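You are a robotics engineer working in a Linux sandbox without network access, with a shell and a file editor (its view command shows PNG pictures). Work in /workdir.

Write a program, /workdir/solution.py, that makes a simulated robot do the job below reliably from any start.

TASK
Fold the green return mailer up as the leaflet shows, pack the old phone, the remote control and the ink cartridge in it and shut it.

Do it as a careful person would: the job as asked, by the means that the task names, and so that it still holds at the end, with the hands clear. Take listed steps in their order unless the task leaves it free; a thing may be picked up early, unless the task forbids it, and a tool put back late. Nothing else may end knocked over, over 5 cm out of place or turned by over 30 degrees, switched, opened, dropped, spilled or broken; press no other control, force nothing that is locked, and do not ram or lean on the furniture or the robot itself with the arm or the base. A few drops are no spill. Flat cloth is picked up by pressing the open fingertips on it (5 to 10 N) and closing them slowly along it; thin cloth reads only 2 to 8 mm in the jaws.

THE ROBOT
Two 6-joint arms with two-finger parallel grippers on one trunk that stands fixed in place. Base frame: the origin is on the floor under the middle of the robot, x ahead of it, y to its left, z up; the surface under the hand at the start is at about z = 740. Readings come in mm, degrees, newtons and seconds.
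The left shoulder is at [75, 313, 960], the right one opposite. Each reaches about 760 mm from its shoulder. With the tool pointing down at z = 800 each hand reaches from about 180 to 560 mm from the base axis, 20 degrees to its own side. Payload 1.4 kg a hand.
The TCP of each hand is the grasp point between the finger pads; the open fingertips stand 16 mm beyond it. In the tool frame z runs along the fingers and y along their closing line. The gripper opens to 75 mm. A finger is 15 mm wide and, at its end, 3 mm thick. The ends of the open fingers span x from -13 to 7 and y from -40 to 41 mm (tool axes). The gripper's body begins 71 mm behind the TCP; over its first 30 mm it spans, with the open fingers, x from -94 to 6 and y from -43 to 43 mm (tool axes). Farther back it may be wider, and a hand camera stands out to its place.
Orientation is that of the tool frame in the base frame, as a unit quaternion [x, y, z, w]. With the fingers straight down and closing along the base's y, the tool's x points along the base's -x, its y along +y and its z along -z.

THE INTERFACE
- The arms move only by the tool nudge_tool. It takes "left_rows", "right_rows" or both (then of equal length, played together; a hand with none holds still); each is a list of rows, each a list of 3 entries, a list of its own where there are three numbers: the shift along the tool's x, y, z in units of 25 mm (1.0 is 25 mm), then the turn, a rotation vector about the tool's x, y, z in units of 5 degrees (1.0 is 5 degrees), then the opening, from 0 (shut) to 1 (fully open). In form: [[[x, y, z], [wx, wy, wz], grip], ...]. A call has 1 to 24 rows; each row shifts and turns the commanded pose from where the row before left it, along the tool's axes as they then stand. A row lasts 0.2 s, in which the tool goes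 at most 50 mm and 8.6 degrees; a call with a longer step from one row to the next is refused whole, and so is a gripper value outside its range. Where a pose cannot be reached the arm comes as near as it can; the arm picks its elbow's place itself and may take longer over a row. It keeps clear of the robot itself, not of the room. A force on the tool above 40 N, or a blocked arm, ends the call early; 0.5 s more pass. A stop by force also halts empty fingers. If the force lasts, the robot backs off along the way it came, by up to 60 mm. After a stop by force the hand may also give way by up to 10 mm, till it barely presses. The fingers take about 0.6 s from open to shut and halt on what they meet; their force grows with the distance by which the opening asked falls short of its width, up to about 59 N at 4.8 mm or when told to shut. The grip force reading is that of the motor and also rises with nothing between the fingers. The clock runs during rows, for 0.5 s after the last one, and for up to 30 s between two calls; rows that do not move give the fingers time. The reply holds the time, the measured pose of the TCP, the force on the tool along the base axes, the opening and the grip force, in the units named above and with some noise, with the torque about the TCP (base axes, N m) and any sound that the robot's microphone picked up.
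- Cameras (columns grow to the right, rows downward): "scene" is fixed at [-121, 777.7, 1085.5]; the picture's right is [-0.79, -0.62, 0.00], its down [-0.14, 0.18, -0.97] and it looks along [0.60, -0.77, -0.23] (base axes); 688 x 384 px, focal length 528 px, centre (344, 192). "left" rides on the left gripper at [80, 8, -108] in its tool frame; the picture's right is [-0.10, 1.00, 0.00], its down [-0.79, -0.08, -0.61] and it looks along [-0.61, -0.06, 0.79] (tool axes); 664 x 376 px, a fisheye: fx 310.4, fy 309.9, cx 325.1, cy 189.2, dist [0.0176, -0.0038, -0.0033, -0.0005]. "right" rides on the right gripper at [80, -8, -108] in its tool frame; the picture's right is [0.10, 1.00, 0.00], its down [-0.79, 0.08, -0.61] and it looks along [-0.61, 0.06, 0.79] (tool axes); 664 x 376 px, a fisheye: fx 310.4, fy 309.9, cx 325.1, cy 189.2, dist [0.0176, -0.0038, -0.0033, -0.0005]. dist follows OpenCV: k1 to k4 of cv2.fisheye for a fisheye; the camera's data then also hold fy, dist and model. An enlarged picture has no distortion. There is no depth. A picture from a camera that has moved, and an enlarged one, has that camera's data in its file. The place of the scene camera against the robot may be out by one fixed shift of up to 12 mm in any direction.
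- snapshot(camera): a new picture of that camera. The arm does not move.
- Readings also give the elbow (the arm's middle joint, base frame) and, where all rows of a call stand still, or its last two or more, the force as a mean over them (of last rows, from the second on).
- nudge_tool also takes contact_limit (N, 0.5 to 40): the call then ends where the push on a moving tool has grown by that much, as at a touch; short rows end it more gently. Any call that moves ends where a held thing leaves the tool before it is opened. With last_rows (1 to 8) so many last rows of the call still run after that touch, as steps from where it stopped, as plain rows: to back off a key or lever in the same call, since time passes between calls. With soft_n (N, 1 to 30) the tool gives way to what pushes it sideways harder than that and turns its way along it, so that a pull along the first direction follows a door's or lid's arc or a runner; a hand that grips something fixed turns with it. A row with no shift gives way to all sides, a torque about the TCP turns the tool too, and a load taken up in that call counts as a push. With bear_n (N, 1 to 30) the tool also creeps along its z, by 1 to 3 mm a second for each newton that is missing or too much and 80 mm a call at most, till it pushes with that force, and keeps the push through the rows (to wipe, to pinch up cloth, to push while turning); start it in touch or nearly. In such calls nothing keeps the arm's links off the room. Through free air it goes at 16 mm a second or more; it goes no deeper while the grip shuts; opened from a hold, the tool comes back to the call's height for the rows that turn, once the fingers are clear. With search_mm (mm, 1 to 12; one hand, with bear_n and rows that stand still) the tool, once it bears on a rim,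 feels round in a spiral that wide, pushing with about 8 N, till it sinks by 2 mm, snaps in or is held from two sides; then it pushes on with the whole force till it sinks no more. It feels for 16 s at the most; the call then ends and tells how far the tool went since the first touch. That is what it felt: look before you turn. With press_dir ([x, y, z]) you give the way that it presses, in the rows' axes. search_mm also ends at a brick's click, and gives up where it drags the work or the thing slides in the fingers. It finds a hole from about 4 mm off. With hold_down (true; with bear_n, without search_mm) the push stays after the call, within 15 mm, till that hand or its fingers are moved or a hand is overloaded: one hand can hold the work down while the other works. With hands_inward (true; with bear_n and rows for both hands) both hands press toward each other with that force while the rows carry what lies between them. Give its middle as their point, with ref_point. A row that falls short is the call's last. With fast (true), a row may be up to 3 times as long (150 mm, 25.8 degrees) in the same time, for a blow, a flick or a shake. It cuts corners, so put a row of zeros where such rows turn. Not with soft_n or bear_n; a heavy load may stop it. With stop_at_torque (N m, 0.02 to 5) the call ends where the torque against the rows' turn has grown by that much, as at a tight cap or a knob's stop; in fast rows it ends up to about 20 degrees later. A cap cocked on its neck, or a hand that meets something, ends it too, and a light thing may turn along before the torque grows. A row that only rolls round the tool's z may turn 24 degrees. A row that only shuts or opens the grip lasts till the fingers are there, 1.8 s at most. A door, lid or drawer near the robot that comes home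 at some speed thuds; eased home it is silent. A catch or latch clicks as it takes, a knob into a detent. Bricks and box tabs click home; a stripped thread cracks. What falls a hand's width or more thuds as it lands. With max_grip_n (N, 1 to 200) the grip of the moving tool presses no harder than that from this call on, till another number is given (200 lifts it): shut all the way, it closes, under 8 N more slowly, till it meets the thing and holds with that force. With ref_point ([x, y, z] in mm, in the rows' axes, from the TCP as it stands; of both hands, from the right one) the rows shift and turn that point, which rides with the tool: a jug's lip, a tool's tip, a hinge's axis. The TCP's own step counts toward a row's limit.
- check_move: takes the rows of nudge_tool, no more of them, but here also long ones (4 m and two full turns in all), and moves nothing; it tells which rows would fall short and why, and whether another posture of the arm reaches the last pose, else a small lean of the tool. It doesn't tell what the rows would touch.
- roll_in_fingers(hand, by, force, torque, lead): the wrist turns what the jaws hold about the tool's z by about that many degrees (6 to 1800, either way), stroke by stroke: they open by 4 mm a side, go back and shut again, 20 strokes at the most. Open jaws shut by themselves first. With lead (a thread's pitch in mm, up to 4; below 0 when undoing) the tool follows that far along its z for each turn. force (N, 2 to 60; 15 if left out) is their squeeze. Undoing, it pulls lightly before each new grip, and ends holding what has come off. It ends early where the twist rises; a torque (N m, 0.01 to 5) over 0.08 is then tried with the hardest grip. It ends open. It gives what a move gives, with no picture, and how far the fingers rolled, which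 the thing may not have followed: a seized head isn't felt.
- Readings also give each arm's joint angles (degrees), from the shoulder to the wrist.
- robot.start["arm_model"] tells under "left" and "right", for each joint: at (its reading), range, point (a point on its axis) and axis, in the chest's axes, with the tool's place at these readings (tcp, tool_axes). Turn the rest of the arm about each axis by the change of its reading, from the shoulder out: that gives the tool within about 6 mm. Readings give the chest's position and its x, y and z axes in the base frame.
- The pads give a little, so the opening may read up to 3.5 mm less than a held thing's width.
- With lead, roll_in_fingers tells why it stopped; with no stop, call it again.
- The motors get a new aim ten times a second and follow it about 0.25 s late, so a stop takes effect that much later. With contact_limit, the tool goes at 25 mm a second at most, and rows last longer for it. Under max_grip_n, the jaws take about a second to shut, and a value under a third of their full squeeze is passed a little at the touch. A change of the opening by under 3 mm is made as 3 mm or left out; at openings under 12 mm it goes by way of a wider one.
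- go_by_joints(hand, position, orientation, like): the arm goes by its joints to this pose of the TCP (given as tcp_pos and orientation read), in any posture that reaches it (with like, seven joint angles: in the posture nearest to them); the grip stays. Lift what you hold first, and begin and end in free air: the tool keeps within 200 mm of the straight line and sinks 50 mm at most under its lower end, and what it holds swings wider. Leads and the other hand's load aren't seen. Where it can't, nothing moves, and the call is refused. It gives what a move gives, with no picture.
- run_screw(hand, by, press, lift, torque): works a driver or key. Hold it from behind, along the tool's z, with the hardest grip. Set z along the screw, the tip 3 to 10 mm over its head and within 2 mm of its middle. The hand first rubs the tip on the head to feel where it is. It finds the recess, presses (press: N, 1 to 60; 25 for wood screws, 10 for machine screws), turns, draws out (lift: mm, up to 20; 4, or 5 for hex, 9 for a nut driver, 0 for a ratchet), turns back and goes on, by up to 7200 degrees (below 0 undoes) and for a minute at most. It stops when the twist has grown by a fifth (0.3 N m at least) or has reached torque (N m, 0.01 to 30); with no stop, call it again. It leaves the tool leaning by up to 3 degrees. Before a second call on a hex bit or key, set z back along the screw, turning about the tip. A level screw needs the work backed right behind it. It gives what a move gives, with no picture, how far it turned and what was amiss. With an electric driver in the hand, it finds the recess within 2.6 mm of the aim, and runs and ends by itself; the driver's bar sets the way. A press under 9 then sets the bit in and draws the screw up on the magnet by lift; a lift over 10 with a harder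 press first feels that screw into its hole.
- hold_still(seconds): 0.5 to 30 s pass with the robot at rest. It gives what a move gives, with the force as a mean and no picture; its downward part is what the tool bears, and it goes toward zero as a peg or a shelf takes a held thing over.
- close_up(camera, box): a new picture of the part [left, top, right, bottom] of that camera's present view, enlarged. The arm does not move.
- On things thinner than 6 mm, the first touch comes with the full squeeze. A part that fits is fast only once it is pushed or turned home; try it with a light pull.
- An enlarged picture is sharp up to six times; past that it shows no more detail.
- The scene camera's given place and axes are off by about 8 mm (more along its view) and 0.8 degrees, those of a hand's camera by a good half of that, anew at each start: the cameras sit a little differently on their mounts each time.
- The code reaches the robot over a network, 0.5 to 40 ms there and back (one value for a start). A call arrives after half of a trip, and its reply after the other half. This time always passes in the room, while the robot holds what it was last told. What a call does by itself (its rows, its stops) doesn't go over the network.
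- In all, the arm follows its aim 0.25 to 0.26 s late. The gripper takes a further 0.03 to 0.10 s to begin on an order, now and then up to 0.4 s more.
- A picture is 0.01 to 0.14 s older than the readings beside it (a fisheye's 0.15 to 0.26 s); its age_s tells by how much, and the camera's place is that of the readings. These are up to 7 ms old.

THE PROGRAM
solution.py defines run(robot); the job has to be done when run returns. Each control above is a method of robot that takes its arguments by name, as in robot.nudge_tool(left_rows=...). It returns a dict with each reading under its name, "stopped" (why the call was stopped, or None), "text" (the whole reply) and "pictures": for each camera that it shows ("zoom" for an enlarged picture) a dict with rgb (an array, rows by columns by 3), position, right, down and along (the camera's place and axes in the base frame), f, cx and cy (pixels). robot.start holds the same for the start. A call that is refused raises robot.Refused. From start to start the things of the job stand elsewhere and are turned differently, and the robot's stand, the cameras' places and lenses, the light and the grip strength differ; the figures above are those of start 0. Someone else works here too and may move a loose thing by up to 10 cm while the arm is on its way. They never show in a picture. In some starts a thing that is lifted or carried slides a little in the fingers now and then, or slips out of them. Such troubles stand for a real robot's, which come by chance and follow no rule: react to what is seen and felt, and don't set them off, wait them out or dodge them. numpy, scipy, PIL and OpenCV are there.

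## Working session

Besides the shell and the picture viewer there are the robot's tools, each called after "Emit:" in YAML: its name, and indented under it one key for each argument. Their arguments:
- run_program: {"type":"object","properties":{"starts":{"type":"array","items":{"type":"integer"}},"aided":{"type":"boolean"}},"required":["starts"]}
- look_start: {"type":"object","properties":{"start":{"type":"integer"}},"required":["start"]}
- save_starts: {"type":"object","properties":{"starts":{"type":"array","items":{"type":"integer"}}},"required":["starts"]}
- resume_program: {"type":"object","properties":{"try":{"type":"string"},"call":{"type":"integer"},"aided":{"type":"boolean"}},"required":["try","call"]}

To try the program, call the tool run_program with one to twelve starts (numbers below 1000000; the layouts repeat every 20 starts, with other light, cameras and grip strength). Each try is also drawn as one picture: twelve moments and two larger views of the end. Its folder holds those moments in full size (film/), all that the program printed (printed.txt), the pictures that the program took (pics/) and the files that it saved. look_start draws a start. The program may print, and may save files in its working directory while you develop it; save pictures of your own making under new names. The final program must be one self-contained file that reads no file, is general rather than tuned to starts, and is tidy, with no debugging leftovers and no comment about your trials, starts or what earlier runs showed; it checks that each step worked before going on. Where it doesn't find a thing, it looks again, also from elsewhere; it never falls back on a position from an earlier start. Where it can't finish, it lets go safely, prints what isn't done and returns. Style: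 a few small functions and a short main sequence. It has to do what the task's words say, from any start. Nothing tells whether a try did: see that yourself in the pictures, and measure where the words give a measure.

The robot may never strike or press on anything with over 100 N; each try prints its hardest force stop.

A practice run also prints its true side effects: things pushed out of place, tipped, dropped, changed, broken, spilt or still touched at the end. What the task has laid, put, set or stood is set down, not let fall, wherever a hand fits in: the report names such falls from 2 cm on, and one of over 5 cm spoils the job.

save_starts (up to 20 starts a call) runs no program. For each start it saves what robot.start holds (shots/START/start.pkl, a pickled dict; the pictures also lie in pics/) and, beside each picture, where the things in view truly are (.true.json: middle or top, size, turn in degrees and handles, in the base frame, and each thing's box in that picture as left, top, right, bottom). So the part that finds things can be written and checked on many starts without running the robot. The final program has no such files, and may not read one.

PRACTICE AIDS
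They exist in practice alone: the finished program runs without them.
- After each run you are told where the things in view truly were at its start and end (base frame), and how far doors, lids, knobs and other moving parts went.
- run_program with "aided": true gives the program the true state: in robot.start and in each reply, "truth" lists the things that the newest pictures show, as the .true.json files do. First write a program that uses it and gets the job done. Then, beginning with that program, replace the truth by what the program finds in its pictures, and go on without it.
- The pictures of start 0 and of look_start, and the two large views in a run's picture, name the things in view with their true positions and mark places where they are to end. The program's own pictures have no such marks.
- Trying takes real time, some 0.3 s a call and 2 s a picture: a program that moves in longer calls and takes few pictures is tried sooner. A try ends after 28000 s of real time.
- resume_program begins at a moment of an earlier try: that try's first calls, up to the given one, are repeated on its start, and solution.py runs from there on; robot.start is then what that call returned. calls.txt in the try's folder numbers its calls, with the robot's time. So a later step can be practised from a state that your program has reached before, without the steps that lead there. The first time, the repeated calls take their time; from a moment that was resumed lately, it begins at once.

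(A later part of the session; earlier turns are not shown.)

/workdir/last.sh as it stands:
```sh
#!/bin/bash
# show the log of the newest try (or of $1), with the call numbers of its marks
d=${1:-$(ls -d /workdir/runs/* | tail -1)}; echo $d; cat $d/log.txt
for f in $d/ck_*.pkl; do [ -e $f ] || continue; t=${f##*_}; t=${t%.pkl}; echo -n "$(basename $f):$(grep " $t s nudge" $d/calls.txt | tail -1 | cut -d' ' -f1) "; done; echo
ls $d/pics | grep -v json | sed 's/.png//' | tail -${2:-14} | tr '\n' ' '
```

Emit:
resume_program:
  try: "058_start5"
  call: 614
  aided: true

```text
start 5: the program ran to its end; ended at 903 s after 27 calls; force stops 0; side effects: old phone was dropped, not set down; old phone was let fall 7 cm into its place; picture: runs/059_start5/film.png
truly, at the start (base frame, mm): green return mailer middle [303.0, 58.0, 741.0], turned -92.0 degrees; old phone middle [527.0, -242.0, 748.0], turned -64.0 degrees; green return mailer inside top [307.0, 57.0, 743.0], turned -92.0 degrees; remote control middle [517.0, 308.0, 748.0], turned -3.0 degrees; ink cartridge middle [599.0, 212.0, 748.0], turned -90.0 degrees; green return mailer right wall top middle [297.0, -117.0, 741.0], turned to 0.0 degrees (shut 90.0, open 0.0); green return mailer right outer wall middle [298.0, -77.0, 741.0], turned to -0.0 degrees (shut 90.0, open 0.0); green return mailer right inner wall middle [295.0, -156.0, 741.0], turned to 0.0 degrees (shut 90.0, open 0.0); green return mailer right back ear middle [390.0, -66.0, 741.0], turned to 0.0 degrees (shut 90.0, open 0.0); green return mailer right front ear middle [207.0, -59.0, 741.0], turned to -0.0 degrees (shut 90.0, open 0.0); green return mailer right lid wing middle [483.0, -63.0, 741.0],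 turned to 0.0 degrees (shut 90.0, open 0.0); green return mailer back wall middle [397.0, 54.0, 741.0], turned to -0.0 degrees (shut 90.0, open 0.0); green return mailer front wall middle [211.0, 61.0, 741.0], turned to -0.0 degrees (shut 90.0, open 0.0); green return mailer lid middle [488.0, 51.0, 741.0], turned to -0.0 degrees (shut 90.0, open 0.0); green return mailer left inner wall middle [311.0, 271.0, 741.0], turned to 0.0 degrees (shut 90.0, open 0.0); green return mailer left back ear middle [399.0, 174.0, 741.0], turned to 0.0 degrees (shut 90.0, open 0.0)
truly, at the end (base frame, mm): green return mailer middle [356.0, 19.0, 741.0], turned -96.0 degrees; old phone middle [363.0, -153.0, 748.0], turned -28.0 degrees; green return mailer inside top [360.0, 18.0, 743.0], turned -96.0 degrees; remote control middle [379.0, 4.0, 751.0], turned -3.0 degrees; ink cartridge middle [370.0, 5.0, 767.0], turned 175.0 degrees; green return mailer left lid wing middle [424.0, 127.0, 869.0], turned to -0.5 degrees (shut 90.0, open 0.0); green return mailer right lid wing middle [402.0, -101.0, 869.0], turned to -1.3 degrees (shut 90.0, open 0.0); green return mailer left wall top middle [365.0, 113.0, 815.0], turned to 79.2 degrees (shut 90.0, open 0.0); green return mailer left front ear middle [334.0, 116.0, 777.0], turned to 89.5 degrees (shut 90.0, open 0.0); green return mailer left outer wall middle [365.0, 117.0, 778.0], turned to 89.7 degrees (shut 90.0, open 0.0); green return mailer left inner wall middle [365.0, 110.0, 780.0], turned to 100.2 degrees (shut 90.0, open 0.0); green return mailer right wall top middle [347.0, -76.0, 815.0], turned to 78.7 degrees (shut 90.0, open 0.0); green return mailer left back ear middle [396.0, 110.0, 776.0], turned to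 89.5 degrees (shut 90.0, open 0.0); green return mailer right outer wall middle [346.0, -79.0, 778.0], turned to 89.7 degrees (shut 90.0, open 0.0); green return mailer right back ear middle [378.0, -79.0, 776.0], turned to 89.5 degrees (shut 90.0, open 0.0); green return mailer right inner wall middle [347.0, -72.0, 780.0], turned to 100.7 degrees (shut 90.0, open 0.0)
truly, parts that move: green return mailer right wall top turns from 90 (shut) to 0 (open) degrees: 0 at the start, 0 to 79.5 on the way, 78.7 at the end; green return mailer right outer wall turns from 90 (shut) to 0 (open) degrees: -0 at the start, -0 to 90.3 on the way, 89.7 at the end; green return mailer right inner wall turns from 90 (shut) to 0 (open) degrees: 0 at the start, 0 to 100.7 on the way, 100.7 at the end; green return mailer right back ear turns from 90 (shut) to 0 (open) degrees: 0 at the start, 0 to 90 on the way, 89.5 at the end; green return mailer right front ear turns from 90 (shut) to 0 (open) degrees: -0 at the start, -0 to -0 on the way, -0 at the end; green return mailer right lid wing turns from 90 (shut) to 0 (open) degrees: 0 at the start, -1.5 to 0.3 on the way, -1.3 at the end; green return mailer back wall turns from 90 (shut) to 0 (open) degrees: -0 at the start, -0 to 90.4 on the way, 90.3 at the end; green return mailer front wall turns from 90 (shut) to 0 (open) degrees: -0 at the start, -0 to 89.4 on the way, 89.4 at the end
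```

```bash
cd /workdir && ./last.sh
```

```text
/workdir/runs/059_start5
restored /workdir/runs/058_start5/ck_packed_863.9.pkl 5.900000000000091
held L[ 57  76 149] off[-0  0 -3] w2 R[ 86 -26 231] off[ 2 -1  2] w0 F=89 [364,23,741 y-3 t0]
tuck L[ 57  76 149] off[-1 -1 -3] w2 R[ 50 -28 227] off[10 -2  2] w0 Tuck=13 lw=3 [363,24,741 y-5 t0]
tuck L[ 57  76 149] off[-1 -1 -3] w2 R[ 41 -21 210] off[26  3 22] w0 B=90 Tuck=29
tuck L[ 57  75 149] off[-1 -1 -3] w2 R[ 54 -18 186] off[35  6 21] w0 Tuck=33 [363,24,742 y-5 t0]
tuck creased Tuck=14 lw=-0 [356,19,741 y-6 t0]
MARK tuck 902.3
FAILED ['the left hand cannot reach [468. 208. 882.]'] [('crease_wings', 'go(35, -15, 60)'), ('go', 'rig.move(speed=speed, grips=dict.fromkeys(HANDS, o')]
ck_tuck_902.3.pkl:639 
709_zoom 
```

```bash
cd /workdir && ls && wc -l *.py
```

```text
arm.py
b.sh
build.py
cal1.py
cal2.py
cal3.py
col.npy
dev.py
exp.py
eye.py
fitcol.py
fold.py
geo.py
last.sh
lay.py
lib.py
lid.py
mont.py
pics
rch.py
rect.py
rect2.py
runs
shots
solution.py
start0
t.py
t2.py
things.py
v
vis.py
   259 arm.py
     5 build.py
    20 cal1.py
    41 cal2.py
    15 cal3.py
   120 dev.py
     5 exp.py
   145 eye.py
    54 fitcol.py
   281 fold.py
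    90 geo.py
     8 lay.py
    59 lib.py
   100 lid.py
    14 mont.py
    14 rch.py
    25 rect.py
    14 rect2.py
  1056 solution.py
    16 t.py
    32 t2.py
    54 things.py
    68 vis.py
  2495 total
```

```bash
cd /workdir && cat geo.py arm.py
```

```text
import re

import cv2
import numpy as np
from scipy.spatial.transform import Rotation

# ---------------------------------------------------------------- geometry

X, Y, Z = np.eye(3)
DOWN = np.diag([-1.0, 1.0, -1.0])
TABLE = 740.0
HANDS = ("left", "right")
SIDE = {"left": 1, "right": -1}


class Failed(Exception):
    """A step did not work and cannot be put right."""


def unit(v):
    v = np.asarray(v, float)
    return v / np.linalg.norm(v)


def rot(axis, degrees):
    return Rotation.from_rotvec(unit(axis) * np.radians(degrees)).as_matrix()


def rotvec(R):
    return np.degrees(Rotation.from_matrix(R).as_rotvec())


def frame(R=np.eye(3), p=(0, 0, 0)):
    T = np.eye(4)
    T[:3, :3], T[:3, 3] = R, p
    return T


def inv(T):
    return frame(T[:3, :3].T, -T[:3, :3].T @ T[:3, 3])


def apply(T, points):
    return np.asarray(points, float) @ T[:3, :3].T + T[:3, 3]


def hinge(point, axis, degrees):
    R = rot(axis, degrees)
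    return frame(R, point - R @ np.asarray(point, float))


def twist(x):
    return frame(Rotation.from_rotvec(np.radians(x[3:6])).as_matrix(), x[:3])


def gap(A, B):
    """Shift and turn that lead from pose A to pose B, in the outer frame."""
    return np.r_[B[:3, 3] - A[:3, 3], rotvec(B[:3, :3] @ A[:3, :3].T)]


def blend(A, B, t):
    d = gap(A, B) * t
    return frame(twist(d)[:3, :3] @ A[:3, :3], A[:3, 3] + d[:3])


def planar(x, y, yaw, z=TABLE):
    return frame(rot(Z, yaw), (x, y, z))


def heading(T):
    return np.degrees(np.arctan2(T[1, 0], T[0, 0]))


def square(axes):
    u, _, vt = np.linalg.svd(np.array(axes, float).T)
    return u @ vt


def minimise(misses, x, soft, rounds):
    """Gauss-Newton that discounts misses beyond `soft`: the best x, its misses and its covariance."""
    x = np.array(x, float)
    for _ in range(rounds):
        r = misses(x)
        J = np.array([(misses(x + d) - r) / 0.01 for d in 0.01 * np.eye(len(x))]).T
        for _ in range(4):
            weighted = J.T / (1 + (r / soft) ** 2)
            step = -np.linalg.solve(weighted @ J, weighted @ r)
            x, r = x + step, r + J @ step
    return x, misses(x), np.linalg.inv(weighted @ J)

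from geo import *
# -------------------------------------------------------------------- arms

JOINTS = [0, 1, 3, 4, 5, 6]
FRICTION = np.array([0.37, 0.3, 0.83, 0.6, 0.65, 0.6])  # degrees that an unloaded joint trails its aim
LOAD_FRICTION = np.array([0, 0.72, 0, 1.2, 0, 0])
STIFFNESS = np.array([80, 80, 80, 10, 10, 10]) * 1000 * np.radians(1) ** 2  # N mm for a degree of lag and of turn
TIP = 16.0


class Arm:
    """Kinematics of one arm, with the errors of its joints and of its camera's mount."""

    def __init__(self, start, name):
        model, chest = start["arm_model"][name], np.array(start["chest position"])
        self.name = name
        self.home = np.array(model["at"])[JOINTS]
        self.range = np.array(model["range"])[JOINTS]
        self.points = np.array(model["point"])[JOINTS] + chest
        self.axes = np.array([unit(model["axis"][j]) for j in JOINTS])
        self.cross = [np.cross(np.eye(3), a) for a in self.axes]
        self.tool = frame(square(model["tool_axes"]), model["tcp"] + chest)
        self.q = self.home
        self.read(start)
        self.given_mount = inv(self.fk(self.q)) @ camera_pose(start["pictures"][name])
        self.set_errors(np.zeros(18))
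        self.grip, self.pusher = 1.0, TIP * Z
        self.restart()

    def set_errors(self, errors):
        self.errors = errors
        self.offset, self.shift, self.sag = errors[:6], errors[6:9], errors[9:12]
        self.mount = frame(twist(errors[12:])[:3, :3] @ self.given_mount[:3, :3],
                           self.given_mount[:3, 3] + errors[12:15])

    def read(self, reply):
        pose = frame(Rotation.from_quat(reply[self.name + "_orientation"]).as_matrix(),
                     reply[self.name + "_tcp_pos"])
        self.q = self.ik(pose, np.array(reply[self.name + "_joint angles"])[JOINTS], -5)[0]
        self.width = reply[self.name + "_gripper_width"]
        self.force = np.array(reply[self.name + "_ft_force"])

    def restart(self):
        """Take the present posture as the commanded one."""
        self.aim, self.lead, self.push = self.q, np.zeros(6), np.zeros(3)
        self.command = self.fk(self.q)

    def chain(self, q):
        R, p, points, axes = np.eye(3), np.zeros(3), [], []
        for point, axis, K, t in zip(self.points, self.axes, self.cross, np.radians(q - self.home)):
            points.append(R @ point + p)
            axes.append(R @ axis)
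            R = R @ (np.eye(3) + np.sin(t) * K + (1 - np.cos(t)) * K @ K)
            p = points[-1] - R @ point
        return frame(R, p) @ self.tool, np.array(points), np.array(axes)

    def fk(self, q):
        return self.chain(q)[0]

    def jacobian(self, q):
        T, points, axes = self.chain(q)
        return T, np.vstack([np.radians(np.cross(axes, T[:3, 3] - points).T), axes.T])

    def ik(self, pose, q, margin=0.0):
        weight = np.array([1, 1, 1, 3, 3, 3.0])
        for _ in range(40):
            T, J = self.jacobian(q)
            miss, J = gap(T, pose) * weight, J * weight[:, None]
            if np.linalg.norm(miss) < 0.03:
                break
            step = np.linalg.solve(J.T @ J + 0.02 * np.eye(6), J.T @ miss)
            q = np.clip(q + step * min(1, 20 / np.abs(step).max()),
                        self.range[:, 0] + margin, self.range[:, 1] - margin)
        return q, np.linalg.norm(miss)

    def load(self, q):
        """Each joint's lever on the hand's weight, in units of 300 mm."""
        T, points, axes = self.chain(q)
        return (np.cross(apply(T, (-38, 0, -110)) - points, -Z / 300) * axes).sum(1)

    def friction(self, q):
        return FRICTION + LOAD_FRICTION * np.abs(self.load(q))

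    def bend(self, q):
        """True joint angles less the read ones."""
        return self.offset + np.r_[0, self.sag, 0, 0] * self.load(q)

    def true(self, q):
        return frame(p=self.shift) @ self.fk(q + self.bend(q))

    def solve(self, pose, q):
        """Joint readings at which the tool truly stands at the pose, and by how much it misses."""
        miss = 0
        for _ in range(2):
            bend = self.bend(q)
            q, miss = self.ik(frame(p=-self.shift) @ pose, q + bend, -4)
            q = q - bend
        kept = np.clip(q, self.range[:, 0] + 2.5, self.range[:, 1] - 2.5)
        return kept, miss + 4 * np.abs(kept - q).sum()

    @property
    def pose(self):
        return self.true(self.q)

    @property
    def goal(self):
        return self.true(self.aim)

    def row(self, aim, lead, grip):
        """The next row toward the given joint aim, and the pose that it commands."""
        T, J = self.jacobian(aim)
        effort = np.r_[self.push, np.radians(np.cross(T[:3, :3] @ self.pusher, self.push))] @ J
        target = self.fk(aim + lead + effort / STIFFNESS)
        step = gap(self.command, target)
        part = min(1, 48 / (np.linalg.norm(step[:3]) + 1e-9), 8.3 / (np.linalg.norm(step[3:]) + 1e-9))
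        back = self.command[:3, :3].T
        self.command = blend(self.command, target, part)
        self.aim, self.lead, self.grip, self.arrived = aim, lead, grip, part == 1
        row = [(back @ step[:3] * part / 25).tolist(), (back @ step[3:] * part / 5).tolist(), float(grip)]
        return row, self.command

    def lead_for(self, aim):
        """The lead that overcomes each joint's friction on the way to the aim."""
        friction = self.friction(aim)
        return np.clip(self.lead + 8 * (aim - self.aim), -friction, friction)


def camera_pose(picture):
    return frame(square([picture["right"], picture["down"], picture["along"]]), picture["position"])


def steps(start, poses, speed):
    """Poses at most `speed` mm apart along a path through the given ones."""
    path = []
    for pose in poses:
        d = gap(start, pose)
        n = int(np.ceil(max(np.linalg.norm(d[:3]) / speed, np.linalg.norm(d[3:]) / min(7, speed / 2), 1e-6)))
        path += [blend(start, pose, (i + 1) / n) for i in range(n)]
        start = pose
    return path


class Rig:
    """The robot: moves in true poses, and keeps what is known of the mailer."""

    def __init__(self, robot):
        self.robot = robot
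        self.arms = {name: Arm(robot.start, name) for name in HANDS}
        self.heard = []

    def __getitem__(self, name):
        return self.arms[name]

    def send(self, rows, **options):
        """Send rows, each with the pose that it commands; if a slip of the grip ends them, tell at which."""
        for first in range(0, len(next(iter(rows.values()))), 24):
            self.reply = reply = self.robot.nudge_tool(
                **{name + "_rows": [row for row, _ in r[first:first + 24]] for name, r in rows.items()}, **options)
            self.heard += [str(reply[key]) for key in reply if "sound" in key or "hear" in key]
            for arm in self.arms.values():
                arm.read(reply)
            short = [str(reply[key]) for key in reply if "out of reach" in key]
            if reply["stopped"] or short:
                at = re.search(r"row (\d+)", str(short or reply["text"]))
                at = first + (int(at[1]) - 1 if at else 0)
                for name, r in rows.items():
                    if reply["stopped"]:
                        self[name].restart()
                    else:
                        self[name].aim, self[name].command = self[name].q, blend(r[max(at - 1, 0)][1], r[at][1], 0.5)
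                if "held thing left" not in str(reply["stopped"]):
                    raise Failed("a move was cut short: %s" % (reply["stopped"] or short[0]))
                return at

    def play(self, paths, grips, pushes):
        """Play paths of equal length, one pose to a row, while the pushes change evenly to the given ones."""
        plans, rows, stages = {name: [] for name in paths}, {name: [] for name in paths}, []
        pushes = {name: pushes.get(name, self[name].push) for name in paths}
        for name, path in paths.items():
            q = self[name].aim
            for pose in path:
                q, miss = self[name].solve(pose, q)
                if miss > 8:
                    raise Failed("the %s hand cannot reach %s" % (name, pose[:3, 3].round()))
                plans[name].append(q)
        for done, aims in enumerate(zip(*plans.values())):
            for name, push in pushes.items():
                self[name].push = self[name].push + (push - self[name].push) / (len(plans[name]) - done)
            leads = [self[name].lead_for(aim) for name, aim in zip(plans, aims)]
            while not stages or stages[-1] < done or not all(self[name].arrived for name in plans):
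                stages.append(done)
                for name, aim, lead in zip(plans, aims, leads):
                    rows[name].append(self[name].row(aim, lead, grips.get(name, self[name].grip)))
        at = self.send(rows)
        if at is not None:
            self.play({name: path[stages[at]:] for name, path in paths.items()}, grips, pushes)

    def move(self, speed=25, grips={}, pushes={}, **ways):
        """Move one hand or both, each to a pose or through a list of poses; both arrive together."""
        paths = {name: steps(self[name].goal, way if isinstance(way, list) else [way], speed)
                 for name, way in ways.items()}
        count = max(map(len, paths.values()))
        for name, path in paths.items():
            path = [self[name].goal] + path
            at = np.arange(1, count + 1) * (len(path) - 1) / count
            paths[name] = [blend(path[min(int(t), len(path) - 2)], path[min(int(t), len(path) - 2) + 1],
                                 t - min(int(t), len(path) - 2)) for t in at]
        self.play(paths, grips, pushes)

    def hold(self, count=1, **grips):
        """Stand still for some rows, with new openings if any are given."""
        self.send({name: [self[name].row(self[name].aim, self[name].lead, grips.get(name, self[name].grip))
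                          for _ in range(count)] for name in grips or HANDS})

    def squeeze(self, name, force, grip=0):
        """Shut the fingers on what lies between them with that force."""
        arm = self[name]
        self.send({name: [arm.row(arm.aim, arm.lead, grip) for _ in range(4)]}, max_grip_n=force)

    def settle(self, *names, within=0.8, tries=5):
        """In free air: work each joint up to its aim."""
        before = {name: np.inf for name in names}
        self.hold(1)
        for _ in range(tries):
            rows = {}
            for name in names:
                arm = self[name]
                off = gap(arm.pose, arm.goal)
                if np.linalg.norm(off[:3]) > within or np.linalg.norm(off[3:]) > within:
                    miss, friction = arm.aim - arm.q, arm.friction(arm.q)
                    stuck = np.abs(arm.q - before[name]) < 0.02
                    lead = np.where(miss * arm.lead > 0, arm.lead + miss + 0.15 * stuck * friction * np.sign(miss),
                                    0.85 * friction * np.sign(miss))
                    lead = np.clip(np.where(np.abs(miss) > 0.06 + 0.1 * (np.arange(6) > 2), lead, arm.lead), -3, 3)
                    rows[name], before[name] = [arm.row(arm.aim, lead, arm.grip) for _ in range(3)], arm.q
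            if not rows:
                return
            self.send(rows)

    def anchor(self, name):
        """In free air: command the aim outright, since stops and opening a grip shift the commanded pose."""
        arm = self[name]
        arm.command, arm.lead, arm.push = arm.fk(arm.aim), np.zeros(6), np.zeros(3)
        arm.read(self.robot.go_by_joints(hand=name, position=arm.command[:3, 3].tolist(),
                                         orientation=Rotation.from_matrix(arm.command[:3, :3]).as_quat().tolist(),
                                         like=np.insert(arm.aim, 2, 0).tolist()))

    def look(self, name):
        """A picture of a hand's camera, with the joint readings that belong to it."""
        picture = self.robot.snapshot(camera=name)["pictures"][name]
        arm = self[name]
        picture["hand"] = name
        picture["q"] = arm.ik(camera_pose(picture) @ inv(arm.given_mount), arm.q, -5)[0]
        return picture

    def camera(self, picture):
        arm = self[picture["hand"]]
        return arm.true(picture["q"]) @ arm.mount
```

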